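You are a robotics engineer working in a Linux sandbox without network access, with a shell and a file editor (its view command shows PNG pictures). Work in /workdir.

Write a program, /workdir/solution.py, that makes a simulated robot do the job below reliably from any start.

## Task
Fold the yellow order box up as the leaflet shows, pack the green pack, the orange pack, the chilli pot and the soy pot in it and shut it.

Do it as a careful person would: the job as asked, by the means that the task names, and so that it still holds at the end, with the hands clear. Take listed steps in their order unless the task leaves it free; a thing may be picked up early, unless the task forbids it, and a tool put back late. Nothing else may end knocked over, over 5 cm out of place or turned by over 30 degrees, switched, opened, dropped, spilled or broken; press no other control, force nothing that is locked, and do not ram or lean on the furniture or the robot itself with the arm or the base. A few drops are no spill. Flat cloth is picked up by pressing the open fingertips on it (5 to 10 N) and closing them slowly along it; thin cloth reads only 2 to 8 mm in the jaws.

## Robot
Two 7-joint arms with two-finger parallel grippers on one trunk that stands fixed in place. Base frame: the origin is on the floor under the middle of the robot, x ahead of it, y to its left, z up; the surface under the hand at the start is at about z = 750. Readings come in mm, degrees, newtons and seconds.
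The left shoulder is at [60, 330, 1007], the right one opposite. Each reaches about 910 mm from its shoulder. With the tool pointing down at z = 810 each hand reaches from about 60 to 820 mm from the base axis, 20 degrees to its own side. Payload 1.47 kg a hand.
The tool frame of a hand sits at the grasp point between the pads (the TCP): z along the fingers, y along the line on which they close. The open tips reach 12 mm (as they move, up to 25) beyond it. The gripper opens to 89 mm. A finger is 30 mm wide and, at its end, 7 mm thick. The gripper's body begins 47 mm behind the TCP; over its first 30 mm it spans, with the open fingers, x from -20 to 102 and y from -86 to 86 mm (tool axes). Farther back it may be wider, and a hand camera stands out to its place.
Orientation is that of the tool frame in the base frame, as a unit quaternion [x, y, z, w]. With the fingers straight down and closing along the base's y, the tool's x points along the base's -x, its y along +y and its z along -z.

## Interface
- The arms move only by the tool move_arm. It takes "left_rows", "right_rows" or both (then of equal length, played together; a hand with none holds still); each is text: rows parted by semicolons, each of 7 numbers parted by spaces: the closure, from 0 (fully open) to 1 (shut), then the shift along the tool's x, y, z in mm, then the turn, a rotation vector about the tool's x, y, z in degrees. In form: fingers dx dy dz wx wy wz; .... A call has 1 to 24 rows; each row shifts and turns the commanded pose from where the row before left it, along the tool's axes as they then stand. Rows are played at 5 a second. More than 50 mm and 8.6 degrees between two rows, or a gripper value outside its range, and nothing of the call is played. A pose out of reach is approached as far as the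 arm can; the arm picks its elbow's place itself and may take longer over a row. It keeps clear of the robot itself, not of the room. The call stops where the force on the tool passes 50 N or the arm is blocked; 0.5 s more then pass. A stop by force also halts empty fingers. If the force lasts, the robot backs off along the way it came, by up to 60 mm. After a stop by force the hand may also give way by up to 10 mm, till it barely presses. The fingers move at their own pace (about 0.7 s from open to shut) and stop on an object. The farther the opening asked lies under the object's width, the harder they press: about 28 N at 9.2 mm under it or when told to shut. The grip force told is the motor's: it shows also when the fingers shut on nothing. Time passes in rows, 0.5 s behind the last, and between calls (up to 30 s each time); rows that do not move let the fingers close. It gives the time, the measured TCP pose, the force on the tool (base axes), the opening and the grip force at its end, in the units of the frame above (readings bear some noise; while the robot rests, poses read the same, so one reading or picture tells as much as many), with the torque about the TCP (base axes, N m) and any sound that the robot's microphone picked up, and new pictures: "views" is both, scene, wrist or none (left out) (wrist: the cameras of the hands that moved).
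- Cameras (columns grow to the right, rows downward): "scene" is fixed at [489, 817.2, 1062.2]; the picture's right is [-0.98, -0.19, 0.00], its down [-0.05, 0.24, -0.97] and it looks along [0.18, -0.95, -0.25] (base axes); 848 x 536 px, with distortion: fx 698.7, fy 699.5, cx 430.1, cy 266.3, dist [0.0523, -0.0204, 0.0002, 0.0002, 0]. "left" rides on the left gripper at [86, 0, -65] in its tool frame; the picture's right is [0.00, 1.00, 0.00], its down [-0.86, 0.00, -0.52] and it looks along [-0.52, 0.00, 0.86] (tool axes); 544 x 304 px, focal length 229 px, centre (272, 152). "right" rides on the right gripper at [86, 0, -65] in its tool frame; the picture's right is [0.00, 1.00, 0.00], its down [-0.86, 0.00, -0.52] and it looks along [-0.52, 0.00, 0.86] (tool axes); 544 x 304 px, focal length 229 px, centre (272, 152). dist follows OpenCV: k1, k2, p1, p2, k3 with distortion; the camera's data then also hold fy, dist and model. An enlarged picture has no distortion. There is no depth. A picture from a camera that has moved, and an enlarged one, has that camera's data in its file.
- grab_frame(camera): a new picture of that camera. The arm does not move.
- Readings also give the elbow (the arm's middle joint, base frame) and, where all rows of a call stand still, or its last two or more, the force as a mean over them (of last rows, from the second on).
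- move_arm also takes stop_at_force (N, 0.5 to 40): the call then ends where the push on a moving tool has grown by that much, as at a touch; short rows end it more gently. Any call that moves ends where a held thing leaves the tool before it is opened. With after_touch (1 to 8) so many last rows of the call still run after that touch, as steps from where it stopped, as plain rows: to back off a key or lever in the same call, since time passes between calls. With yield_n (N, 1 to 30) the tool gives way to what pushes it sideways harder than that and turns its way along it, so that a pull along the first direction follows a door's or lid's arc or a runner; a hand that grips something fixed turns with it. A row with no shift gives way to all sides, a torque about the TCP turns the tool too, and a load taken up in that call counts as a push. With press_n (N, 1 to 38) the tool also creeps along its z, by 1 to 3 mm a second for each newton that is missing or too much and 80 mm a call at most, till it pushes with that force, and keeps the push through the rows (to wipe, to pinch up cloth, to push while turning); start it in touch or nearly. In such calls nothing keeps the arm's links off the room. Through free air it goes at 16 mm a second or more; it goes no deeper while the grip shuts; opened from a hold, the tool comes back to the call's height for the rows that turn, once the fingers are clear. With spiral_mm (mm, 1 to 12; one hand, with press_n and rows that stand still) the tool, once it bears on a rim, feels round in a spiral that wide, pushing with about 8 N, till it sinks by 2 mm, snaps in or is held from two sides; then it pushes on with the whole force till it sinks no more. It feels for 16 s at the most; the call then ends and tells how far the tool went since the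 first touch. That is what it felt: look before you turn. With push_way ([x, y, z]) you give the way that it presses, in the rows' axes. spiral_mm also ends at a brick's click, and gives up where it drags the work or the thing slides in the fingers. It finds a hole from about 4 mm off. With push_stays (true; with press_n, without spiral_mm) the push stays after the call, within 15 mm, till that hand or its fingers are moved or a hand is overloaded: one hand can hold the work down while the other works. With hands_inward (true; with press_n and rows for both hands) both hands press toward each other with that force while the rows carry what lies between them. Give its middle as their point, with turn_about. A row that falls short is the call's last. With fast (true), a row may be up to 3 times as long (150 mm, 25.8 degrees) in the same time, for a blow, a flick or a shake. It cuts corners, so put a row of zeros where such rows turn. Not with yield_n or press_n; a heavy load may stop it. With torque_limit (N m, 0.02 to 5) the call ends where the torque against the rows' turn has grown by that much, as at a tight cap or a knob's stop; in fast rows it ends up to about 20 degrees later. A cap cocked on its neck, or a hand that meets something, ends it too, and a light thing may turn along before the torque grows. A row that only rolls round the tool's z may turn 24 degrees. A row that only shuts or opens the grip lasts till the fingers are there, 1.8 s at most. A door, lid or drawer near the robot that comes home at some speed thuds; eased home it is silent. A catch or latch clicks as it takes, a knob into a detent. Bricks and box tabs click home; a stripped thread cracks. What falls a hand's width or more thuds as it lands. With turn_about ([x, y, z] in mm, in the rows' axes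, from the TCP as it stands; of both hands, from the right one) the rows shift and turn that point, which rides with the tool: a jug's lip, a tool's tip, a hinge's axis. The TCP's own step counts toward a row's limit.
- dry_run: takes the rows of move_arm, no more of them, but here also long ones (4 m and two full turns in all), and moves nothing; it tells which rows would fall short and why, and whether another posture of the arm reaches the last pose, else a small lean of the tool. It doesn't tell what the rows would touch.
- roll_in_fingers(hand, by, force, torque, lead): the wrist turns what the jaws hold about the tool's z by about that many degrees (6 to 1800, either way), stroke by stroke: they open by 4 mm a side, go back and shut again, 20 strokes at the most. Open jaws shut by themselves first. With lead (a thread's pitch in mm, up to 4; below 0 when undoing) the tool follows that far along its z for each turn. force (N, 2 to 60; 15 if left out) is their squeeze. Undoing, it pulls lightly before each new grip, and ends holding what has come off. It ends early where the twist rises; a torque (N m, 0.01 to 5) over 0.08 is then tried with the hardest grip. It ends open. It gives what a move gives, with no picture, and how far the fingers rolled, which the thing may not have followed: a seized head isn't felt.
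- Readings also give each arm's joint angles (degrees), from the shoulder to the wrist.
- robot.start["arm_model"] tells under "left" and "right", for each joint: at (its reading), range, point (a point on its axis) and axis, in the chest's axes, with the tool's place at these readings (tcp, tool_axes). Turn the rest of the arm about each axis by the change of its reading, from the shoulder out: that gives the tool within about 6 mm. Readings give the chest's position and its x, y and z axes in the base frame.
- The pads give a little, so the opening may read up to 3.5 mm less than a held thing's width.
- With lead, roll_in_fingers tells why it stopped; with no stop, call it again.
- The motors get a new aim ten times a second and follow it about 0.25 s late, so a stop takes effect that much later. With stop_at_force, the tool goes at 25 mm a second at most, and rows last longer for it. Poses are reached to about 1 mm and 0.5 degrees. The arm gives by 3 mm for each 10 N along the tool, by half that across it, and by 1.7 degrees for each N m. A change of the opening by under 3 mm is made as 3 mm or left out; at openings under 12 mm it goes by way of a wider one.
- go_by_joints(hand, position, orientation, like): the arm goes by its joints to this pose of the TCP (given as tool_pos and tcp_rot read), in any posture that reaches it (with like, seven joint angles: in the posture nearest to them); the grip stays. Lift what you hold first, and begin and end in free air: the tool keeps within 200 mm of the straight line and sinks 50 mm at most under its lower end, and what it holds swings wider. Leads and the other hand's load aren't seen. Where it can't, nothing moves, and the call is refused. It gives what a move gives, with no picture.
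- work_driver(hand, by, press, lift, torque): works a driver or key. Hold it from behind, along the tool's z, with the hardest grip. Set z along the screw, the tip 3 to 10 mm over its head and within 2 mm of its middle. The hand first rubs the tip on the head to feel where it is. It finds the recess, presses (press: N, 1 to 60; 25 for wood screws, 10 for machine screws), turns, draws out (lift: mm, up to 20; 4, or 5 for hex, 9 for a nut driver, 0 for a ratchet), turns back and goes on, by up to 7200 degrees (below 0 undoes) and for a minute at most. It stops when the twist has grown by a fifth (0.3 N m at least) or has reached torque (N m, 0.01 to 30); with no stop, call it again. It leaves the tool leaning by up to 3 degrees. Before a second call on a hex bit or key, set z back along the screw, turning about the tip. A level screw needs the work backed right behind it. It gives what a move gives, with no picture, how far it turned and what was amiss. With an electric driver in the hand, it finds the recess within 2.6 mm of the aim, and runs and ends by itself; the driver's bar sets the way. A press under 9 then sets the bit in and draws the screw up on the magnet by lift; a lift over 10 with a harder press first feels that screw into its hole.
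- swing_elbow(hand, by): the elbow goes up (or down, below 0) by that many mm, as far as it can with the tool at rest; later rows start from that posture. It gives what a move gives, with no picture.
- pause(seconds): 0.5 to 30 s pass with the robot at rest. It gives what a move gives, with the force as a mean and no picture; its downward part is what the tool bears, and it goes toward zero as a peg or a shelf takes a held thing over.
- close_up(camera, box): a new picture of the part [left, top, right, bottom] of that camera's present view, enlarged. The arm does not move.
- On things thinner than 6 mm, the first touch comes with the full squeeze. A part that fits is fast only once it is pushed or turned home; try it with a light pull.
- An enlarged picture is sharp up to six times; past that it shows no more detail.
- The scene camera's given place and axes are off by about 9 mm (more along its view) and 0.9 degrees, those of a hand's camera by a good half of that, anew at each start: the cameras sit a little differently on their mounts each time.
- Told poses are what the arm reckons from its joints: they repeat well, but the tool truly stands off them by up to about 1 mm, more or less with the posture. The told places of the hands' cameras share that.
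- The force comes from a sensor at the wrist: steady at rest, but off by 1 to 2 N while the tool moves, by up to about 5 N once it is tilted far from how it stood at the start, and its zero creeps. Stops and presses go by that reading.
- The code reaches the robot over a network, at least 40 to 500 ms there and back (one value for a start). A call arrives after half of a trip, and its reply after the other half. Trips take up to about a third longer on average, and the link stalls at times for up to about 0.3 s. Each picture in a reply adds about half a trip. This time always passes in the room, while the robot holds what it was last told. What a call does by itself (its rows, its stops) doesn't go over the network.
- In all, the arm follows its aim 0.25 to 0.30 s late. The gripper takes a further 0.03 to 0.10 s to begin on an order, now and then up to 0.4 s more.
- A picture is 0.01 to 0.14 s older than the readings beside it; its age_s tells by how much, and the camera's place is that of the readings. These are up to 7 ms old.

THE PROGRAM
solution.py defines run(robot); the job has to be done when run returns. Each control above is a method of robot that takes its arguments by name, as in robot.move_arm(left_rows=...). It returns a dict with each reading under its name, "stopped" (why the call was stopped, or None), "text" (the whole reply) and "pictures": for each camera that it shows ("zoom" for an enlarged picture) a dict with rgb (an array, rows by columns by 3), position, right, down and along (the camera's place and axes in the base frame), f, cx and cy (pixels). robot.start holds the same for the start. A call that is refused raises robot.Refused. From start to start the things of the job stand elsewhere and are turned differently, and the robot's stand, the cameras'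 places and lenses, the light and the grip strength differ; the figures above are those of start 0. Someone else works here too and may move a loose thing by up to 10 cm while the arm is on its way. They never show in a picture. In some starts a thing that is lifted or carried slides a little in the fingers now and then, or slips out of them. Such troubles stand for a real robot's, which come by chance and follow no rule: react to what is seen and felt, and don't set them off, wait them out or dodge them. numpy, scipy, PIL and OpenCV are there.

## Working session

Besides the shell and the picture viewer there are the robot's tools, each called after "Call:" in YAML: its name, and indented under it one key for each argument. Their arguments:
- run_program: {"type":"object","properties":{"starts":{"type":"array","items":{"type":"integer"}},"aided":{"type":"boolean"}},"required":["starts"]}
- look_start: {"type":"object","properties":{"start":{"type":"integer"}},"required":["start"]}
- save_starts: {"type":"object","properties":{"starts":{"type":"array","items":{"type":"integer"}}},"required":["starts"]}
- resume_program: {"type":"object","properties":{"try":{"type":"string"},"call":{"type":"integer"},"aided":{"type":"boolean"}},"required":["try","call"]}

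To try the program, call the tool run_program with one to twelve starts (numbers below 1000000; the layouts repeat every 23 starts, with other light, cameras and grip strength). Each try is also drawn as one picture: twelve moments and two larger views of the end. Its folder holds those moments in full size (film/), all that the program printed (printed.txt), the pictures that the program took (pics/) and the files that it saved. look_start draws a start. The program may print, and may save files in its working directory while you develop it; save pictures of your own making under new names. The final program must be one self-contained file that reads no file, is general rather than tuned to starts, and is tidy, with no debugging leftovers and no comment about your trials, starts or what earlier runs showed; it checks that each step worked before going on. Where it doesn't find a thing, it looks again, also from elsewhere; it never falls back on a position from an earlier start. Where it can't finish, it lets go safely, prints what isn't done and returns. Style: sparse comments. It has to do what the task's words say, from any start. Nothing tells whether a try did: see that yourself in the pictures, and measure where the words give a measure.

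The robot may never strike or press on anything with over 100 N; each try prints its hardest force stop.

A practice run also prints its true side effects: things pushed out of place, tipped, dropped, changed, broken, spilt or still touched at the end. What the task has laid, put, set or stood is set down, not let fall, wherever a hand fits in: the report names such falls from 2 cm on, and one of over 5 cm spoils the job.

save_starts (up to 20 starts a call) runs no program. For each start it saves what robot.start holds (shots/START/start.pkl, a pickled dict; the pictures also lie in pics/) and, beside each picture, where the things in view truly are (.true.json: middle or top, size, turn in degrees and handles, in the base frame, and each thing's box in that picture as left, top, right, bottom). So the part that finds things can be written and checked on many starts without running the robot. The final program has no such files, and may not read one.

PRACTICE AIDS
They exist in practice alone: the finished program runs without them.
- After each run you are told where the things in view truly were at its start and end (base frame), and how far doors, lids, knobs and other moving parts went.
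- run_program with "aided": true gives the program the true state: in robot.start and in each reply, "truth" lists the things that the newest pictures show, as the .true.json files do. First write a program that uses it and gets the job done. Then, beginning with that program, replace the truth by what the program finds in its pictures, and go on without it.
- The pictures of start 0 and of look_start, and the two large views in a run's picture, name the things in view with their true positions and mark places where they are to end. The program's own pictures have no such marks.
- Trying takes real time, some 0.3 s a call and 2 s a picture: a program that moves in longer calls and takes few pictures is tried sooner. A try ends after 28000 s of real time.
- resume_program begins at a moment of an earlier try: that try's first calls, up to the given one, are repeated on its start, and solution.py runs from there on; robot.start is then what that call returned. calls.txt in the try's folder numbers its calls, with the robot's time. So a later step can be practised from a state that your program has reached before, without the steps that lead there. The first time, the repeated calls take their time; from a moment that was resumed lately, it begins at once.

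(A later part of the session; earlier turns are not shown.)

```bash
cd /workdir; python3 -c "
import json,glob,pickle,numpy as np
for s in range(40):
    seen={}
    for f in glob.glob(f'shots/{s}/pics/*.true.json'):
        for t in json.load(open(f))['things']: seen[t['name']]=t
    d=pickle.load(open(f'shots/{s}/start.pkl','rb'))
    b=seen['yellow order box']
    print(s,b['centre'],b['size'],b['yaw'],'L',d['left_tool_pos'],'R',d['right_tool_pos'],'cam',np.round(d['pictures']['scene']['position']), d['chest position'])
d=pickle.load(open(f'shots/0/start.pkl','rb'))
print({k:(v.shape if hasattr(v,'shape') else v) for k,v in d['pictures']['scene'].items()})
print({k:(v.shape if hasattr(v,'shape') else v) for k,v in d['pictures']['left'].items()})
"
```

```text
0 [614.0, -117.0, 751.0] [196.0, 117.0, 2.0] 16.0 L [372.2, 123.2, 1084.1] R [415.1, -204.8, 1024.0] cam [ 489.  817. 1062.] [-0.0, 0.0, 1007.1]
1 [465.0, -111.0, 751.0] [196.0, 117.0, 2.0] -67.0 L [376.6, 105.9, 1077.4] R [543.3, -355.3, 1041.3] cam [  46.  616. 1182.] [-0.0, -0.1, 1006.9]
2 [578.0, 7.0, 751.0] [196.0, 117.0, 2.0] -72.0 L [417.4, 198.9, 1066.7] R [437.9, -149.2, 1000.0] cam [ 284.  822. 1116.] [0.0, 0.2, 1006.8]
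3 [479.0, 8.0, 751.0] [196.0, 117.0, 2.0] -119.0 L [441.2, 139.9, 1059.1] R [434.0, -161.3, 1045.5] cam [  65.  795. 1056.] [-0.0, 0.2, 1006.9]
4 [535.0, -71.0, 751.0] [196.0, 117.0, 2.0] -137.0 L [453.4, 92.5, 985.0] R [412.2, -210.3, 1020.1] cam [ -31.  981. 1311.] [0.2, -0.2, 1007.0]
5 [489.0, -76.0, 751.0] [196.0, 117.0, 2.0] -63.0 L [426.2, 179.2, 1007.7] R [422.1, -190.0, 1054.4] cam [  59.  660. 1198.] [0.2, 0.0, 1007.0]
6 [521.0, -105.0, 751.0] [196.0, 117.0, 2.0] -37.0 L [453.0, 94.9, 1037.2] R [459.9, -221.3, 984.5] cam [ 438.  814. 1131.] [-0.1, 0.0, 1007.1]
7 [404.0, 35.0, 751.0] [196.0, 117.0, 2.0] -91.0 L [412.3, 209.4, 1075.8] R [438.1, -148.2, 1000.2] cam [ 249.  873. 1100.] [0.0, -0.0, 1006.9]
8 [388.0, 69.0, 751.0] [196.0, 117.0, 2.0] -88.0 L [394.8, 297.8, 1070.4] R [378.2, -101.2, 1064.0] cam [ 115.  808. 1245.] [0.2, -0.1, 1007.2]
9 [375.0, -196.0, 751.0] [196.0, 117.0, 2.0] -118.0 L [461.2, 38.6, 1018.1] R [438.8, -469.7, 1083.3] cam [ 217.  973. 1306.] [-0.1, -0.0, 1006.9]
10 [545.0, -35.0, 751.0] [196.0, 117.0, 2.0] -52.0 L [573.4, 268.2, 999.6] R [401.1, -231.4, 1035.2] cam [  72.  988. 1352.] [0.0, -0.2, 1006.8]
11 [463.0, -54.0, 751.0] [196.0, 117.0, 2.0] -98.0 L [444.7, 130.1, 1018.7] R [405.5, -223.8, 1060.6] cam [  -8. 1049. 1290.] [-0.0, -0.0, 1007.0]
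12 [563.0, -90.0, 751.0] [196.0, 117.0, 2.0] -109.0 L [450.3, 106.8, 992.4] R [423.8, -186.6, 1070.1] cam [  45.  596. 1078.] [0.2, -0.1, 1006.9]
13 [567.0, 32.0, 751.0] [196.0, 117.0, 2.0] -98.0 L [614.1, 231.1, 986.6] R [427.9, -177.2, 1000.0] cam [ 509.  781. 1220.] [-0.1, 0.0, 1007.0]
14 [558.0, 54.0, 751.0] [196.0, 117.0, 2.0] -106.0 L [412.2, 210.6, 1071.9] R [444.9, -127.2, 1009.5] cam [ 202.  763. 1174.] [-0.0, -0.2, 1006.9]
15 [462.0, -15.0, 751.0] [196.0, 117.0, 2.0] -93.0 L [563.0, 213.9, 985.2] R [561.1, -185.7, 982.6] cam [ 130.  771. 1204.] [0.0, -0.1, 1007.0]
16 [590.0, -25.0, 751.0] [196.0, 117.0, 2.0] -124.0 L [374.2, 578.7, 1089.4] R [357.2, -160.7, 1089.2] cam [  36.  870. 1168.] [-0.1, 0.1, 1006.9]
17 [446.0, -88.0, 751.0] [196.0, 117.0, 2.0] -54.0 L [387.4, 52.6, 1091.6] R [480.4, -364.5, 983.6] cam [  32.  607. 1192.] [0.1, 0.1, 1007.0]
18 [574.0, -153.0, 751.0] [196.0, 117.0, 2.0] -88.0 L [387.4, 56.1, 1065.0] R [408.0, -296.4, 1054.8] cam [ 497.  707. 1157.] [-0.1, 0.1, 1006.9]
19 [620.0, -182.0, 751.0] [196.0, 117.0, 2.0] -89.0 L [408.3, 528.2, 1064.9] R [478.2, -367.4, 1015.8] cam [ 530. 1016. 1125.] [-0.1, -0.2, 1007.1]
20 [457.0, -72.0, 751.0] [196.0, 117.0, 2.0] -111.0 L [429.6, 171.4, 1006.2] R [468.0, -270.7, 1024.9] cam [ 469. 1134. 1292.] [0.2, -0.2, 1007.0]
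21 [439.0, 115.0, 751.0] [196.0, 117.0, 2.0] -92.0 L [291.2, 656.8, 1027.4] R [449.8, -109.2, 1042.2] cam [ -77.  939. 1101.] [-0.2, 0.1, 1007.1]
22 [463.0, -1.0, 751.0] [196.0, 117.0, 2.0] -111.0 L [433.5, 161.9, 1016.4] R [421.0, -192.5, 1075.8] cam [ 115. 1102. 1334.] [-0.1, 0.1, 1006.9]
23 [614.0, -117.0, 751.0] [196.0, 117.0, 2.0] 16.0 L [451.8, 98.0, 988.8] R [412.6, -210.0, 1067.1] cam [ 202. 1072. 1242.] [-0.2, -0.1, 1006.9]
24 [465.0, -111.0, 751.0] [196.0, 117.0, 2.0] -67.0 L [386.1, 65.3, 1078.3] R [420.5, -329.3, 1055.6] cam [ 267.  679. 1279.] [-0.1, -0.1, 1007.0]
25 [578.0, 7.0, 751.0] [196.0, 117.0, 2.0] -72.0 L [419.1, 197.6, 1085.4] R [414.0, -205.7, 1041.9] cam [ 209.  774. 1154.] [-0.0, -0.1, 1007.0]
26 [479.0, 8.0, 751.0] [196.0, 117.0, 2.0] -119.0 L [414.5, 205.6, 1082.4] R [418.2, -198.7, 1075.7] cam [  37.  768. 1119.] [0.1, -0.0, 1006.9]
27 [535.0, -71.0, 751.0] [196.0, 117.0, 2.0] -137.0 L [448.8, 113.2, 1006.6] R [379.5, -264.7, 1071.3] cam [ -59.  556. 1178.] [0.1, -0.2, 1007.0]
28 [489.0, -76.0, 751.0] [196.0, 117.0, 2.0] -63.0 L [375.7, 109.5, 1085.9] R [424.9, -182.4, 1034.6] cam [ 422.  789. 1195.] [-0.1, 0.2, 1006.8]
29 [521.0, -105.0, 751.0] [196.0, 117.0, 2.0] -37.0 L [368.8, 132.0, 1090.1] R [491.0, -324.9, 997.0] cam [ 301.  766. 1195.] [-0.2, 0.2, 1007.1]
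30 [404.0, 35.0, 751.0] [196.0, 117.0, 2.0] -91.0 L [393.5, 243.7, 1092.6] R [384.1, -76.4, 1071.9] cam [ -44. 1059. 1370.] [0.1, -0.0, 1007.1]
31 [388.0, 69.0, 751.0] [196.0, 117.0, 2.0] -88.0 L [388.1, 251.6, 1059.9] R [476.5, -113.6, 1027.2] cam [ 229.  899. 1073.] [-0.1, -0.2, 1006.9]
32 [375.0, -196.0, 751.0] [196.0, 117.0, 2.0] -118.0 L [458.5, 64.5, 1020.6] R [467.4, -438.8, 984.2] cam [ 288.  685. 1047.] [0.1, -0.0, 1007.0]
33 [545.0, -35.0, 751.0] [196.0, 117.0, 2.0] -52.0 L [432.9, 163.8, 1043.0] R [365.8, -138.8, 1090.3] cam [  51. 1022. 1226.] [0.1, 0.0, 1006.9]
34 [463.0, -54.0, 751.0] [196.0, 117.0, 2.0] -98.0 L [444.2, 129.0, 983.0] R [417.3, -199.9, 1038.3] cam [ 216.  803. 1104.] [-0.0, -0.0, 1007.2]
35 [563.0, -90.0, 751.0] [196.0, 117.0, 2.0] -109.0 L [379.7, 570.4, 1078.2] R [410.0, -215.6, 1038.4] cam [ 146.  942. 1117.] [0.1, 0.1, 1007.0]
36 [567.0, 32.0, 751.0] [196.0, 117.0, 2.0] -98.0 L [435.7, 156.9, 1036.0] R [420.9, -193.1, 1059.9] cam [ 532.  809. 1137.] [-0.1, 0.3, 1006.8]
37 [558.0, 54.0, 751.0] [196.0, 117.0, 2.0] -106.0 L [547.5, 343.2, 1040.9] R [375.0, -112.5, 1071.3] cam [ 391.  832. 1216.] [-0.1, 0.1, 1007.0]
38 [462.0, -15.0, 751.0] [196.0, 117.0, 2.0] -93.0 L [436.7, 153.7, 1060.0] R [412.8, -209.7, 1042.3] cam [ 158.  821. 1070.] [0.0, 0.1, 1007.0]
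39 [590.0, -24.0, 751.0] [196.0, 117.0, 2.0] -124.0 L [374.2, 578.8, 1088.4] R [419.7, -195.8, 1086.9] cam [ -68.  739. 1262.] [-0.1, 0.1, 1007.1]
{'position': (3,), 'right': (3,), 'down': (3,), 'along': (3,), 'f': 698.7, 'cx': 430.1, 'cy': 266.3, 'fy': 699.5, 'dist': (5,), 'model': 'radial', 'age_s': 0.037, 'rgb': (536, 848, 3)}
{'position': (3,), 'right': (3,), 'down': (3,), 'along': (3,), 'f': 228.8, 'cx': 272.0, 'cy': 152.0, 'age_s': 0.028, 'rgb': (304, 544, 3)}
```

```bash
mkdir -p /workdir/dev; cd /workdir; cat > dev/base.py <<'EOF'
import numpy as np, cv2, pickle, time
from scipy.spatial.transform import Rotation as Rot
from PIL import Image

def frame(z, y):
    z = np.array(z, float); z /= np.linalg.norm(z)
    y = np.array(y, float); y -= z * (y @ z); y /= np.linalg.norm(y)
    return np.column_stack([np.cross(y, z), y, z])

def rz(a): return Rot.from_euler('z', a, degrees=True).as_matrix()
def rv(v): return Rot.from_rotvec(v, degrees=True).as_matrix()
DOWN = frame([0, 0, -1], [0, 1, 0])

class Bot:
    def __init__(s, robot):
        s.r = robot; s.last = robot.start; s.n = 0
        s.cmd = {}
        for h in ('left', 'right'):
            s.cmd[h] = [1 - s.last[h + '_opening'] / 88.8, *s.pose(h)]
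            s.cmd[h][0] = float(np.clip(s.cmd[h][0], 0, 1))
    def pose(s, h):
        return np.array(s.last[h + '_tool_pos'], float), Rot.from_quat(s.last[h + '_tcp_rot']).as_matrix()
    def rows(s, h, path):
        g, p, R = s.cmd[h]; out = []
        for g2, p2, R2 in path:
            d = R.T @ (p2 - p); w = Rot.from_matrix(R.T @ R2).as_rotvec(degrees=True)
            out.append(' '.join('%.3f' % v for v in [g2, *d, *w])); p, R = p2, R2
        return '; '.join(out)
    def line(s, a, b, n):
        w = Rot.from_matrix(a[2].T @ b[2]).as_rotvec(degrees=True)
        return [(b[0], a[1] + (b[1] - a[1]) * k / n, a[2] @ rv(w * k / n)) for k in range(1, n + 1)]
    def steps(s, a, b, mm, deg):
        return max(1, int(np.ceil(max(np.linalg.norm(b[1] - a[1]) / mm, Rot.from_matrix(a[2].T @ b[2]).magnitude() * 57.3 / deg))))
    def play(s, paths, views='none', **kw):
        n = max(len(p) for p in paths.values())
        paths = {h: list(p) + [p[-1]] * (n - len(p)) for h, p in paths.items()}
        for i in range(0, n, 24):
            part = {h: p[i:i + 24] for h, p in paths.items()}
            args = {h + '_rows': s.rows(h, p) for h, p in part.items()}
            if i + 24 >= n and views != 'none': args['views'] = views
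            s.last = s.r.move_arm(**args, **kw)
            for h, p in part.items(): s.cmd[h] = list(p[-1])
            if s.last['stopped']:
                for h in part: s.cmd[h][1:] = s.pose(h)
                print('   stopped:', s.last['stopped'])
                break
        return s.last
    def go(s, left=None, right=None, mm=40, deg=8, **kw):
        T = {}
        for h, t in (('left', left), ('right', right)):
            if t is not None:
                T[h] = [s.cmd[h][i] if t[i] is None else (np.array(t[i], float) if i else t[i]) for i in range(3)]
        n = max(s.steps(s.cmd[h], t, mm, deg) for h, t in T.items())
        return s.play({h: s.line(s.cmd[h], t, n) for h, t in T.items()}, **kw)
    def say(s, tag=''):
        L = s.last
        print(tag, 't', L['clock'], *[f"| {h[0]} {L[h+'_tool_pos']} F{L[h+'_force']} o{L[h+'_opening']}" for h in ('left', 'right') if h + '_tool_pos' in L])
    def save(s, name, pic):
        Image.fromarray(pic['rgb']).save(name + '.png'); pickle.dump(pic, open(name + '.pkl', 'wb'))
    def zoom(s, name, cam, box):
        r = s.r.close_up(camera=cam, box=[int(v) for v in box]); s.save(name, r['pictures']['zoom']); return r
    def grab(s, name, cam):
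        r = s.r.grab_frame(camera=cam); s.save(name, r['pictures'][cam]); return r

def project(pic, P):
    d = np.atleast_2d(P) - pic['position']
    x, y = d @ pic['right'] / (d @ pic['along']), d @ pic['down'] / (d @ pic['along'])
    if 'dist' in pic:
        k = pic['dist']; r2 = x * x + y * y; m = 1 + k[0] * r2 + k[1] * r2 ** 2 + k[4] * r2 ** 3
        x, y = x * m + 2 * k[2] * x * y + k[3] * (r2 + 2 * x * x), y * m + k[2] * (r2 + 2 * y * y) + 2 * k[3] * x * y
    return np.column_stack([pic['cx'] + pic['f'] * x, pic['cy'] + pic.get('fy', pic['f']) * y])

def joints(rep):
    return {t['name'].replace('yellow order box ', ''): t['now'] for t in rep.get('truth', []) if 'now' in t}
def thing(rep, name):
    return next((t for t in rep.get('truth', []) if t['name'] == name), None)
EOF
cat > dev/e1.py <<'EOF'
def run(robot):
    b = Bot(robot)
    print(type(robot.start['truth']), robot.start.keys())
    print([m for m in dir(robot) if not m.startswith('_')])
    t = thing(robot.start, 'yellow order box'); c = np.array(t['centre']); print(t)
    # camera straight down over the blank
    R = DOWN @ rv([0, 31.1, 0])
    print(R @ [-0.517, 0, 0.856])
    b.go(right=(0, [350, -400, 1050], DOWN))
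    r = b.go(left=(0, c + [70, 0, 380] - R @ [86, 0, -65], R), views='both'); b.say(); print(r['text']); print(r.keys())
    b.save('top', r['pictures']['left']); b.save('sc', r['pictures']['scene'])
    for i, (u, v) in enumerate([(130, 0), (270, 0), (130, 100), (270, 100), (130, 200), (270, 200)]):
        b.zoom('z%d' % i, 'left', [u, v, u + 150, v + 104])
    r = b.go(left=(0, [450, 250, 900], DOWN @ rv([0, 0, 90])), views='both'); b.say()
    for name, g, R in (('g_open_a', 0, DOWN @ rv([0, 0, 90])), ('g_shut_a', 1, DOWN @ rv([0, 0, 90])), ('g_shut_b', 1, DOWN), ('g_half_b', .5, DOWN)):
        b.go(left=(g, None, R)); r = b.go(left=(g, None, R), views='scene'); b.say(name)
        uv = project(r['pictures']['scene'], b.pose('left')[0] + [0, 0, 60])[0]
        b.zoom(name, 'scene', [uv[0] - 140, max(0, uv[1] - 110), uv[0] + 140, uv[1] + 110])
    b.zoom('leaf1', 'scene', [0, 110, 200, 260]); b.zoom('leaf2', 'scene', [120, 110, 340, 260]); b.zoom('leaf3', 'scene', [40, 220, 340, 380])
EOF
cat > mk <<'EOF'
#!/bin/bash
cd /workdir; cat "$@" > solution.py; python3 -c "import ast;ast.parse(open('solution.py').read())"
EOF
chmod +x mk; ./mk dev/base.py dev/e1.py
```

```text
(no output)
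```

Call:
run_program:
  starts: [7]
  aided: true

```text
start 7: the program ran to its end; ended at 27 s after 24 calls; force stops 0; side effects: none; picture: runs/003_start7/film.png
truly, at the start (base frame, mm): yellow order box middle [404.0, 35.0, 751.0], turned -91.0 degrees; green pack middle [376.0, 365.0, 764.0], turned -74.0 degrees; yellow order box inside top [408.0, 35.0, 752.0], turned -91.0 degrees; orange pack middle [400.0, -248.0, 764.0], turned -84.0 degrees; chilli pot middle [490.0, 389.0, 764.0], turned -97.0 degrees; soy pot middle [499.0, -221.0, 764.0], turned -116.0 degrees; yellow order box right inner wall middle [401.0, -153.0, 751.0], turned to 0.0 degrees (shut 90.0, open 0.0); yellow order box right wall top middle [401.0, -123.0, 751.0], turned to 0.0 degrees (shut 90.0, open 0.0); yellow order box right outer wall middle [402.0, -92.0, 751.0], turned to -0.0 degrees (shut 90.0, open 0.0); yellow order box right back ear middle [487.0, -88.0, 751.0], turned to 0.0 degrees (shut 90.0, open 0.0); yellow order box right front ear middle [316.0, -85.0, 751.0], turned to -0.0 degrees (shut 90.0, open 0.0); yellow order box right lid wing middle [577.0, -79.0, 751.0], turned to 0.0 degrees (shut 90.0, open 0.0); yellow order box back wall middle [491.0, 33.0, 751.0], turned to -0.0 degrees (shut 90.0, open 0.0); yellow order box left inner wall middle [407.0, 223.0, 751.0], turned to 0.0 degrees (shut 90.0, open 0.0); yellow order box left wall top middle [406.0, 193.0, 751.0], turned to 0.0 degrees (shut 90.0, open 0.0); yellow order box left outer wall middle [406.0, 162.0, 751.0], turned to -0.0 degrees (shut 90.0, open 0.0)
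truly, at the end (base frame, mm): yellow order box middle [404.0, 35.0, 751.0], turned -91.0 degrees; green pack middle [376.0, 365.0, 764.0], turned -74.0 degrees; yellow order box inside top [408.0, 35.0, 752.0], turned -91.0 degrees; orange pack middle [400.0, -248.0, 764.0], turned -84.0 degrees; chilli pot middle [490.0, 389.0, 764.0], turned -97.0 degrees; soy pot middle [499.0, -221.0, 764.0], turned -116.0 degrees; yellow order box left back ear middle [491.0, 155.0, 751.0], turned to 0.0 degrees (shut 90.0, open 0.0); yellow order box left wall top middle [406.0, 193.0, 751.0], turned to 0.0 degrees (shut 90.0, open 0.0); yellow order box left inner wall middle [407.0, 223.0, 751.0], turned to 0.0 degrees (shut 90.0, open 0.0); yellow order box left outer wall middle [406.0, 162.0, 751.0], turned to -0.0 degrees (shut 90.0, open 0.0); yellow order box left lid wing middle [581.0, 143.0, 751.0], turned to 0.0 degrees (shut 90.0, open 0.0); yellow order box left front ear middle [320.0, 158.0, 751.0], turned to -0.0 degrees (shut 90.0, open 0.0); yellow order box back wall middle [491.0, 33.0, 751.0], turned to -0.0 degrees (shut 90.0, open 0.0); yellow order box right inner wall middle [401.0, -153.0, 751.0], turned to 0.0 degrees (shut 90.0, open 0.0); yellow order box right wall top middle [401.0, -123.0, 751.0], turned to 0.0 degrees (shut 90.0, open 0.0); yellow order box lid middle [577.0, 32.0, 751.0], turned to -0.0 degrees (shut 90.0, open 0.0)
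truly, parts that move: yellow order box right inner wall turns from 90 (shut) to 0 (open) degrees: 0 at the start, 0 to 0 on the way, 0 at the end; yellow order box right wall top turns from 90 (shut) to 0 (open) degrees: 0 at the start, 0 to 0 on the way, 0 at the end; yellow order box right outer wall turns from 90 (shut) to 0 (open) degrees: -0 at the start, -0 to -0 on the way, -0 at the end; yellow order box right back ear turns from 90 (shut) to 0 (open) degrees: 0 at the start, 0 to 0 on the way, 0 at the end; yellow order box right front ear turns from 90 (shut) to 0 (open) degrees: -0 at the start, -0 to -0 on the way, -0 at the end; yellow order box right lid wing turns from 90 (shut) to 0 (open) degrees: 0 at the start, 0 to 0 on the way, 0 at the end; yellow order box back wall turns from 90 (shut) to 0 (open) degrees: -0 at the start, -0 to -0 on the way, -0 at the end; yellow order box left inner wall turns from 90 (shut) to 0 (open) degrees: 0 at the start, 0 to 0 on the way, 0 at the end
ight_tool_pos', 'right_tcp_rot', 'right_force', 'right_wrist_torque', 'right_opening', 'right_finger_force', 'right_joint angles', 'right_elbow', 'chest position', 'chest axes', 'truth', 'pictures', 'arm_model'])
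['Refused', 'start']
{'name': 'yellow order box', 'centre': [404.0, 35.0, 751.0], 'size': [196.0, 117.0, 2.0], 'yaw': -91.0, 'tilt': 0, 'foot_top_z': [750.0, 752.0]}
[ 5.37553229e-04  0.00000000e+00 -1.00001236e+00]
   stopped: stopped in row 3 (right hand): the arm was blocked (forearm on something outside); the commanded pose is now the measured one
 t 4.4 | l [513.4, 34.1, 1030.7] F[-0.4, -0.2, 0.3] o88.8 | r [422.2, -190.6, 1008.2] F[-0.2, -0.2, 0.1] o88.8
clock: 4.4
left_tool_pos: [513.4, 34.1, 1030.7]
left_tcp_rot: [0.003, 0.963, -0.001, -0.269]
left_force: [-0.4, -0.2, 0.3]
left_wrist_torque: [0.01, -0.06, 0.0]
left_opening: 88.8
left_finger_force: 0.1
left_joint angles: [29.9, 47.5, -10.5, 37.3, 22.2, 123.7, -151.8]
left_elbow: [281.9, 212.9, 1167.0]
right_tool_pos: [422.2, -190.6, 1008.2]
right_tcp_rot: [-0.003, 1.0, -0.002, 0.001]
right_force: [-0.2, -0.2, 0.1]
right_wrist_torque: [0.03, -0.03, 0.0]
right_opening: 88.8
right_finger_force: 0.0
right_joint angles: [74.3, -25.6, -45.3, 126.9, -18.9, 72.7, -142.5]
right_elbow: [71.0, -430.1, 1287.0]
left joints allow a turn about the tool's z of: [30.0, -330.0]
chest position: [0.0, -0.0, 1006.9]
chest axes: [[1.0, 0.0, 0.0], [0.0, 1.0, 0.0], [0.0, 0.0, 1.0]]
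stops so far: 1
dict_keys(['stopped', 'text', 'clock', 'left_tool_pos', 'left_tcp_rot', 'left_force', 'left_wrist_torque', 'left_opening', 'left_finger_force', 'left_joint angles', 'left_elbow', 'right_tool_pos', 'right_tcp_rot', 'right_force', 'right_wrist_torque', 'right_opening', 'right_finger_force', 'right_joint angles', 'right_elbow', "left joints allow a turn about the tool's z of", 'chest position', 'chest axes', 'stops so far', 'truth', 'pictures'])
 t 10.8 | l [464.2, 202.2, 928.8] F[-0.3, -0.4, 0.1] o88.8 | r [422.2, -190.5, 1008.0] F[-0.5, 0.2, -0.1] o88.8
g_open_a t 13.1 | l [464.2, 201.7, 928.8] F[-0.2, -0.2, 0.2] o88.8 | r [422.1, -190.5, 1008.0] F[-0.5, 0.2, 0.0] o88.8
g_shut_a t 16.4 | l [464.3, 201.8, 928.8] F[-0.1, -0.2, 0.1] o0.0 | r [422.1, -190.3, 1008.0] F[-0.6, 0.2, -0.2] o88.8
g_shut_b t 21.4 | l [464.1, 201.7, 929.1] F[-0.1, -0.1, 0.0] o0.0 | r [422.1, -190.4, 1007.9] F[-0.4, 0.3, -0.1] o88.8
g_half_b t 24.5 | l [464.1, 201.7, 929.1] F[0.0, -0.1, -0.1] o44.0 | r [422.1, -190.4, 1007.9] F[-0.3, 0.3, -0.1] o88.8
```

```bash
cd /workdir; ls -R runs/003_start7 | head -80; cat runs/003_start7/calls.txt | cut -c1-200
```

```text
runs/003_start7:
calls.txt
film
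film.png
g_half_b.pkl
g_half_b.png
g_open_a.pkl
g_open_a.png
g_shut_a.pkl
g_shut_a.png
g_shut_b.pkl
g_shut_b.png
leaf1.pkl
leaf1.png
leaf2.pkl
leaf2.png
leaf3.pkl
leaf3.png
pics
printed.txt
sc.pkl
sc.png
solution.py
top.pkl
top.png
z0.pkl
z0.png
z1.pkl
z1.png
z2.pkl
z2.png
z3.pkl
z3.png
z4.pkl
z4.png
z5.pkl
z5.png

runs/003_start7/film:
00_0s.png
01_4s.png
02_4s.png
03_11s.png
04_13s.png
05_13s.png
06_16s.png
07_16s.png
08_21s.png
09_25s.png
10_25s.png
11_27s.png

runs/003_start7/pics:
000_left.json
000_left.png
000_right.json
000_right.png
000_scene.json
000_scene.png
002_left.json
002_left.png
002_scene.json
002_scene.png
003_zoom.json
003_zoom.png
004_zoom.json
004_zoom.png
005_zoom.json
005_zoom.png
006_zoom.json
006_zoom.png
007_zoom.json
007_zoom.png
008_zoom.json
008_zoom.png
009_left.json
009_left.png
009_scene.json
009_scene.png
011_scene.json
1 2.0 s move_arm
2 4.4 s move_arm
3 5.4 s close_up
4 5.9 s close_up
5 6.4 s close_up
6 6.8 s close_up
7 7.3 s close_up
8 7.8 s close_up
9 10.8 s move_arm
10 12.1 s move_arm
11 13.1 s move_arm
12 13.5 s close_up
13 15.4 s move_arm
14 16.4 s move_arm
15 16.8 s close_up
16 20.4 s move_arm
17 21.4 s move_arm
18 21.7 s close_up
19 23.5 s move_arm
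20 24.5 s move_arm
21 24.9 s close_up
22 25.6 s close_up
23 26.1 s close_up
24 26.7 s close_up
```

View /workdir/runs/003_start7/film.png

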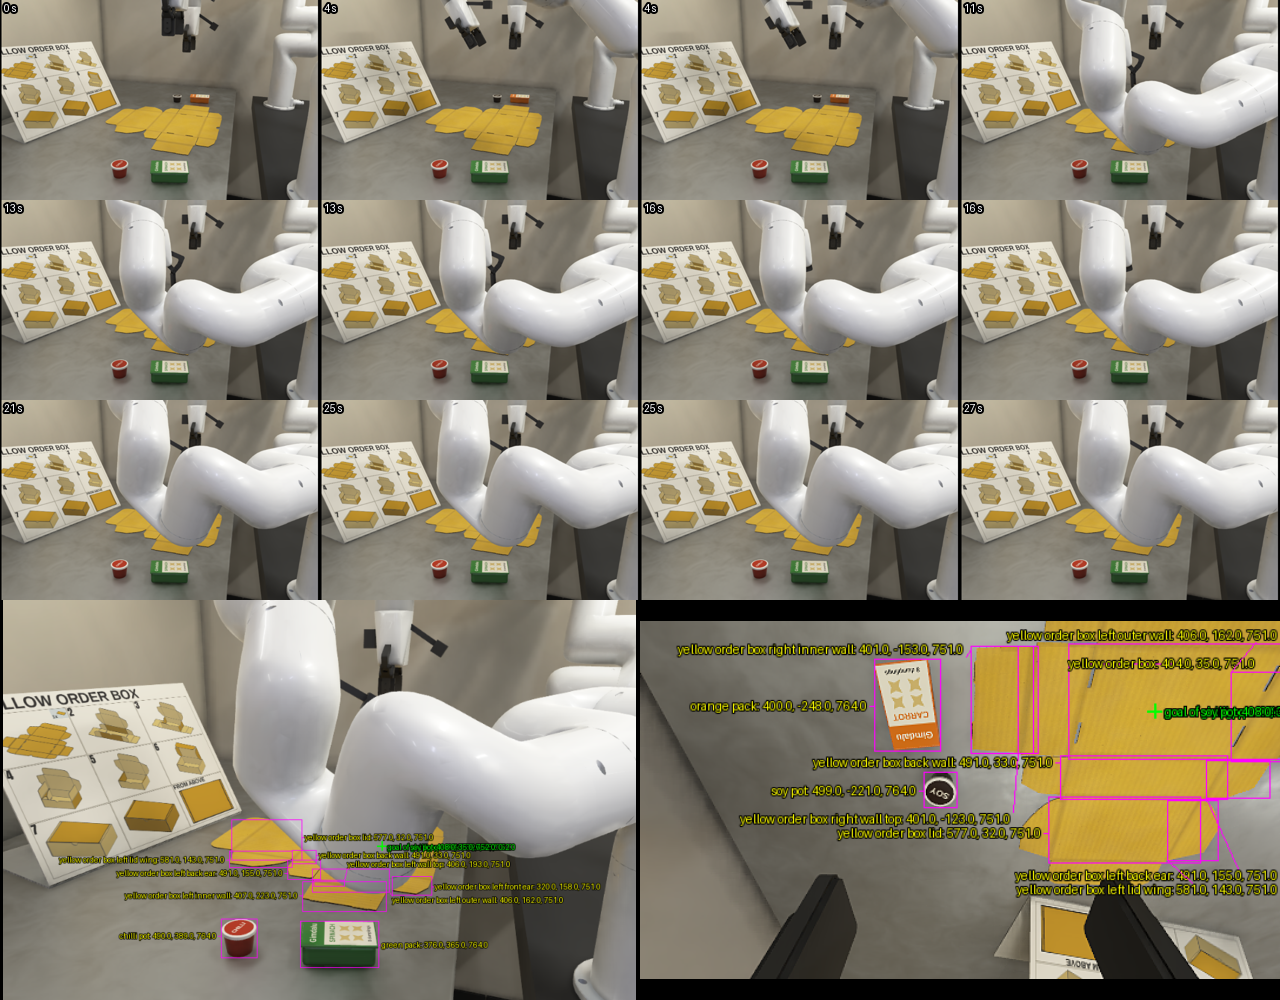

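```bash
cd /workdir; python3 -c "
import pickle,numpy as np,cv2
from PIL import Image
import sys; sys.path.insert(0,'dev')
from base import *
c=np.array([404,35,752.]);R=rz(-91)
S=3
xs=np.arange(-230*S,230*S)/S; ys=np.arange(300*S,-130*S,-1)/S
X,Y=np.meshgrid(xs,ys);P=np.stack([X,Y,0*X],-1).reshape(-1,3)@R.T+c
out=np.zeros(X.shape+(3,),np.uint8)
for n in ['top']+['z%d'%i for i in range(6)]:
    p=pickle.load(open(f'runs/003_start7/{n}.pkl','rb'));print(n,p['rgb'].shape,p['f'],p['cx'],p['cy'],p['along'])
    uv=project(p,P).astype(np.float32).reshape(X.shape+(2,))
    im=cv2.remap(p['rgb'],uv[...,0],uv[...,1],cv2.INTER_CUBIC)
    m=(uv[...,0]>1)&(uv[...,1]>1)&(uv[...,0]<p['rgb'].shape[1]-2)&(uv[...,1]<p['rgb'].shape[0]-2)
    out[m]=im[m]
Image.fromarray(out).save('tmp/ortho.png')
"
```

```text
top (304, 544, 3) 228.8 272.0 152.0 [-0.001  -0.0032 -1.    ]
z0 (304, 544, 3) 668.7 467.8 444.3 [-0.0012 -0.003  -1.    ]
z1 (304, 544, 3) 668.7 58.6 444.3 [-0.0011 -0.0031 -1.    ]
z2 (304, 544, 3) 668.7 467.8 152.0 [-0.0011 -0.0031 -1.    ]
z3 (304, 544, 3) 668.7 58.6 152.0 [-0.0011 -0.0031 -1.    ]
z4 (304, 544, 3) 668.7 467.8 -140.3 [-0.0011 -0.003  -1.    ]
z5 (304, 544, 3) 668.7 58.6 -140.3 [-0.0011 -0.003  -1.    ]
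```

View /workdir/tmp/ortho.png

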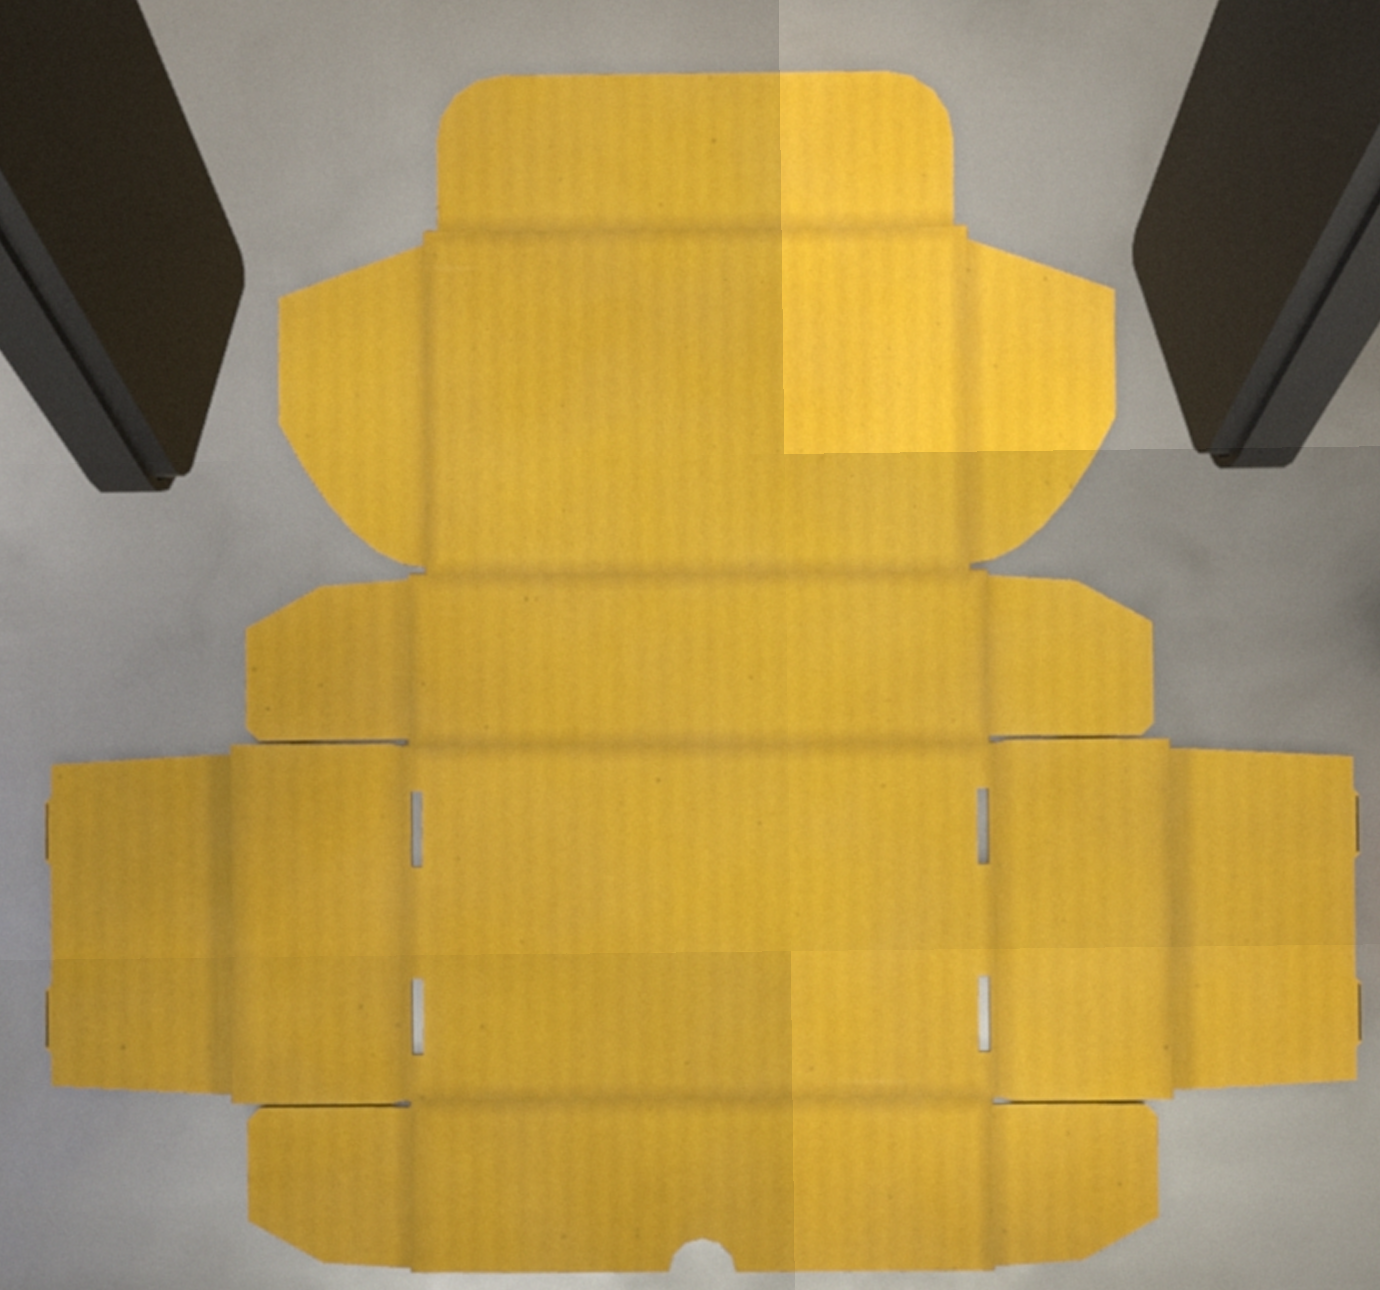

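```bash
cd /workdir; cat > dev/ortho.py <<'EOF'
import pickle,numpy as np,cv2,sys
sys.path.insert(0,'/workdir/dev')
from base import *
def ortho(p,x0,x1,y0,y1,S,z=750):
    xs=np.arange(x1,x0,-1/S); ys=np.arange(y1,y0,-1/S)
    Y,X=np.meshgrid(ys,xs);P=np.stack([X,Y,0*X+z],-1).reshape(-1,3)
    uv=project(p,P).astype(np.float32); uv[(P-p['position'])@p['along']<50]=-10
    d=P-p['position']; uv[(d@p['along'])/np.linalg.norm(d,axis=1)<0.5]=-10
    uv=uv.reshape(X.shape+(2,))
    return cv2.remap(p['rgb'],uv[...,0],uv[...,1],cv2.INTER_LINEAR)
EOF
python3 -c "
import sys; sys.path.insert(0,'dev')
from ortho import *
ims=[]
for s in (7,8,21,0,9,19):
    d=pickle.load(open(f'shots/{s}/start.pkl','rb'))
    im=ortho(d['pictures']['scene'],0,1200,-1100,700,0.4)
    for x in range(0,1200,200): cv2.line(im,(0,int((1200-x)*.4)),(720,int((1200-x)*.4)),(0,255,255),1); cv2.putText(im,str(x),(0,int((1200-x)*.4)),0,.4,(255,0,0))
    for y in range(-1000,700,200): cv2.line(im,(int((700-y)*.4),0),(int((700-y)*.4),480),(0,255,255),1); cv2.putText(im,str(y),(int((700-y)*.4),12),0,.4,(255,0,0))
    cv2.putText(im,'s%d'%s,(20,40),0,.8,(255,255,255))
    ims.append(im)
Image.fromarray(np.vstack([np.hstack(ims[i:i+2]) for i in (0,2,4)])).save('tmp/a.png')
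"
```

```text
(no output)
```

View /workdir/tmp/a.png

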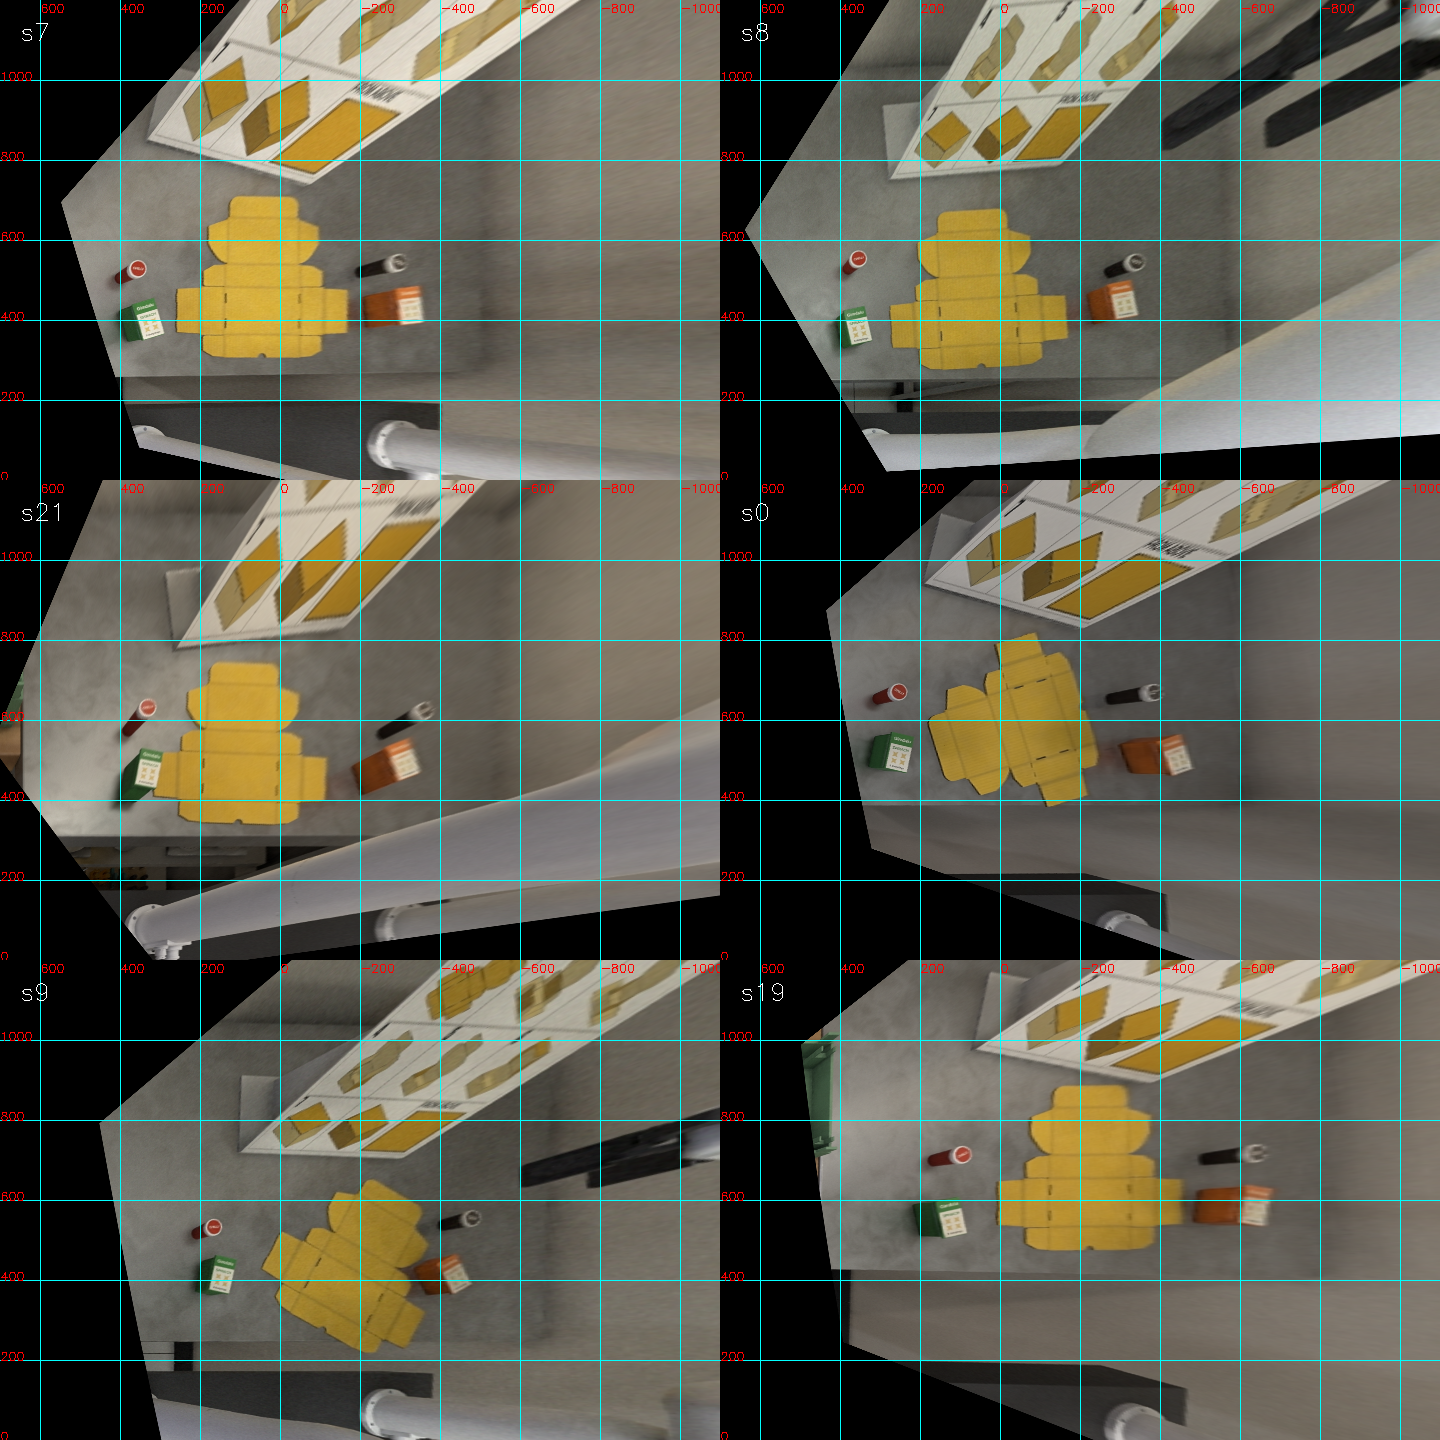

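```bash
cd /workdir; cat > dev/kin.py <<'EOF'
import numpy as np
from scipy.spatial.transform import Rotation as Rot
# xArm7-like chain, modified DH
AL=np.radians([0,-90,90,90,90,90,-90]); A=[0,0,0,52.5,77.5,0,76]; D=[267,0,293,0,342.5,0,97]
LO=np.array([-175,-116,-175,-3,-175,-95,-175.]); HI=np.array([175,118,175,181,175,178,175.])
SG={'right':np.ones(7),'left':np.array([-1,1,-1,1,-1,1,-1.])}
TOOL=150.
def fk(h,q,all=False):
    q=np.radians(q)*SG[h]
    T=np.eye(4); T[:3,3]=[60,330 if h=='left' else -330,740]; Ts=[]
    for i in range(7):
        ca,sa,c,s=np.cos(AL[i]),np.sin(AL[i]),np.cos(q[i]),np.sin(q[i])
        T=T@np.array([[c,-s,0,A[i]],[s*ca,c*ca,-sa,-sa*D[i]],[s*sa,c*sa,ca,ca*D[i]],[0,0,0,1]]); Ts.append(T)
    p=T[:3,3]+T[:3,2]*TOOL
    return (p,T[:3,:3],Ts) if all else (p,T[:3,:3])
EOF
python3 -c "
import sys; sys.path.insert(0,'dev')
from kin import *; import pickle
np.set_printoptions(precision=2,suppress=True)
for s in (0,7,9,16,21):
    d=pickle.load(open(f'shots/{s}/start.pkl','rb'))
    for h in ('left','right'):
        p,R,Ts=fk(h,d[h+'_joint angles'],True)
        print(s,h,d[h+'_joint angles'],p-d[h+'_tool_pos'],Rot.from_matrix(R.T@Rot.from_quat(d[h+'_tcp_rot']).as_matrix()).as_rotvec(degrees=True),Ts[3][:3,3]-d[h+'_elbow'],d[h+'_elbow'])
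"
```

```text
0 left [60.8, -22.0, -22.0, 117.8, -8.1, 82.8, -138.5] [ 32.14  54.7  437.68] [-35.66  41.86   7.73] [ 0.64  0.01 -0.1 ] [45.0, 396.0, 1297.0]
0 right [79.6, -32.6, -48.3, 126.2, -24.3, 78.0, -138.5] [  72.68 -230.03  519.58] [ 39.09  53.49 -29.06] [ 0.67 -0.3  -0.45] [74.7, -463.1, 1273.1]
7 left [37.4, -21.5, -15.0, 119.5, -5.5, 81.3, -155.8] [  1.84  47.8  471.01] [-23.34  53.97   5.57] [0.43 0.46 0.3 ] [20.0, 376.9, 1297.9]
7 right [83.5, -18.3, -51.9, 122.5, -15.3, 69.7, -141.6] [  90.94 -103.75  534.22] [ 34.25  52.87 -16.11] [0.22 0.57 0.45] [93.9, -396.1, 1294.9]
9 left [24.2, 3.5, 12.1, 104.5, -0.7, 72.1, -143.4] [ 67.61 -45.49 240.81] [-17.11  23.3    0.44] [ 0.64 -0.47  0.52] [117.9, 292.1, 1295.8]
9 right [-70.8, -20.6, 41.6, 112.6, 13.7, 83.2, 147.3] [ 60.73  62.23 352.19] [-22.67  37.63  10.51] [-0.1   0.21 -0.02] [71.2, -256.1, 1295.1]
16 left [-49.0, -15.3, 9.0, 112.5, 2.5, 82.5, 139.4] [ 29.75   5.52 363.55] [29.07 34.35 -1.9 ] [0.39 0.01 0.4 ] [47.9, 304.0, 1302.9]
16 right [63.7, -29.8, -25.2, 121.6, -12.3, 85.9, -137.6] [  20.41 -118.27  470.51] [ 40.88  46.28 -13.42] [-0.21  0.61 -0.14] [34.0, -434.1, 1285.0]
21 left [-34.9, -15.8, -17.6, 122.6, -4.9, 72.7, 129.6] [-33.39  30.25 543.2 ] [51.08 40.08  5.3 ] [ 0.08 -0.08 -0.44] [24.9, 325.0, 1303.0]
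21 right [30.0, -6.1, -0.5, 111.2, -0.1, 74.8, -150.4] [ 56.85  31.08 356.91] [20.92 37.   -0.12] [-0.33  0.24  0.12] [78.8, -320.1, 1303.8]
```

```bash
cd /workdir; sed -i 's/    q=np.radians(q)\*SG\[h\]/    q=np.radians(q)*SG[h]; q[3]=np.pi-q[3]/' dev/kin.py
python3 -c "
import sys; sys.path.insert(0,'dev')
from kin import *; import pickle
np.set_printoptions(precision=2,suppress=True)
for s in (0,7,9,16,21):
    d=pickle.load(open(f'shots/{s}/start.pkl','rb'))
    for h in ('left','right'):
        p,R,Ts=fk(h,d[h+'_joint angles'],True)
        print(s,h,p-d[h+'_tool_pos'],Rot.from_matrix(R.T@Rot.from_quat(d[h+'_tcp_rot']).as_matrix()).as_rotvec(degrees=True))
"
```

```text
0 left [ 0.27  0.22 -0.95] [ 0.09 -0.01 -0.01]
0 right [-0.15 -0.07 -0.64] [-0.03 -0.01  0.08]
7 left [ 0.1  -0.32  0.37] [-0.03  0.06 -0.03]
7 right [ 0.18 -0.14 -0.46] [-0.01  0.03 -0.04]
9 left [-0.11  0.38 -0.46] [ 0.07 -0.06  0.11]
9 right [ 0.33 -0.24 -0.3 ] [ 0.03  0.01 -0.12]
16 left [-0.04 -0.05 -0.09] [-0.    0.06  0.04]
16 right [ 0.28  0.02 -0.37] [-0.05  0.03 -0.02]
21 left [-0.07 -0.12 -1.05] [-0.03 -0.05  0.  ]
21 right [ 0.63 -0.36  0.45] [ 0.01  0.11 -0.07]
```

```bash
cd /workdir; cat > dev/e2.py <<'EOF'
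def run(robot):
    b = Bot(robot)
    for name, g, R in (('g_open_b', 0, DOWN), ('g_shut_b', 1, DOWN), ('g_shut_a', 1, DOWN @ rv([0, 0, -90])), ('g_half_a', .5, DOWN @ rv([0, 0, -90])), ('g_open_a', 0, DOWN @ rv([0, 0, -90]))):
        b.go(left=(g, [540, 300, 1040], R)); r = b.go(left=(g, None, R), views='scene'); b.say(name); print(r['left_joint angles'], r['left_elbow'])
        uv = project(r['pictures']['scene'], b.pose('left')[0] + [0, 0, 40])[0]; print(uv)
    for name, g, R in (('g_open_a', 0, DOWN @ rv([0, 0, -90])), ('g_half_a', .5, DOWN @ rv([0, 0, -90])), ('g_shut_a', 1, DOWN @ rv([0, 0, -90])), ('g_shut_b', 1, DOWN)):
        b.go(left=(g, [560, 200, 900], R)); r = b.go(left=(g, None, R), views='scene'); b.say(name); print(r['left_joint angles'], r['left_elbow'])
        uv = project(r['pictures']['scene'], b.pose('left')[0] + [0, 0, 80])[0]
        b.zoom(name, 'scene', [uv[0] - 200, max(0, uv[1] - 130), uv[0] + 200, uv[1] + 130])
        uv = project(r['pictures']['scene'], b.pose('left')[0] + [0, 0, 10])[0]
        b.zoom(name + '_tip', 'scene', [uv[0] - 80, max(0, uv[1] - 50), uv[0] + 80, uv[1] + 50])
        pickle.dump(b.pose('left'), open(name + '_pose.pkl', 'wb'))
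    for g in (1, .75, .5, .25, 0):
        b.go(left=(g, [560, 330 - 70, 790], DOWN)); b.go(left=(g, None, DOWN))
        b.go(left=(g, [560, 330 - 70, 750], DOWN), mm=2, stop_at_force=3); b.say('touch %s' % g)
        b.last = robot.pause(seconds=0.5); b.say()
        b.go(left=(g, [560, 330 - 70, 790], DOWN))
EOF
./mk dev/base.py dev/e2.py; python3 - <<'EOF'
import json
for t in json.load(open('/workdir/shots/36/pics/000_scene.true.json'))['things'][:8]: print(t['name'],t.get('centre'))
EOF
sed -i 's/560, 330 - 70/760, 230/g' dev/e2.py; ./mk dev/base.py dev/e2.py
```

```text
yellow order box [567.0, 32.0, 751.0]
green pack [517.0, 317.0, 764.0]
yellow order box inside None
orange pack [537.0, -335.0, 764.0]
chilli pot [674.0, 298.0, 764.0]
soy pot [646.0, -359.0, 764.0]
yellow order box left front ear [501.0, 165.0, 751.0]
yellow order box front wall [481.0, 45.0, 751.0]
```

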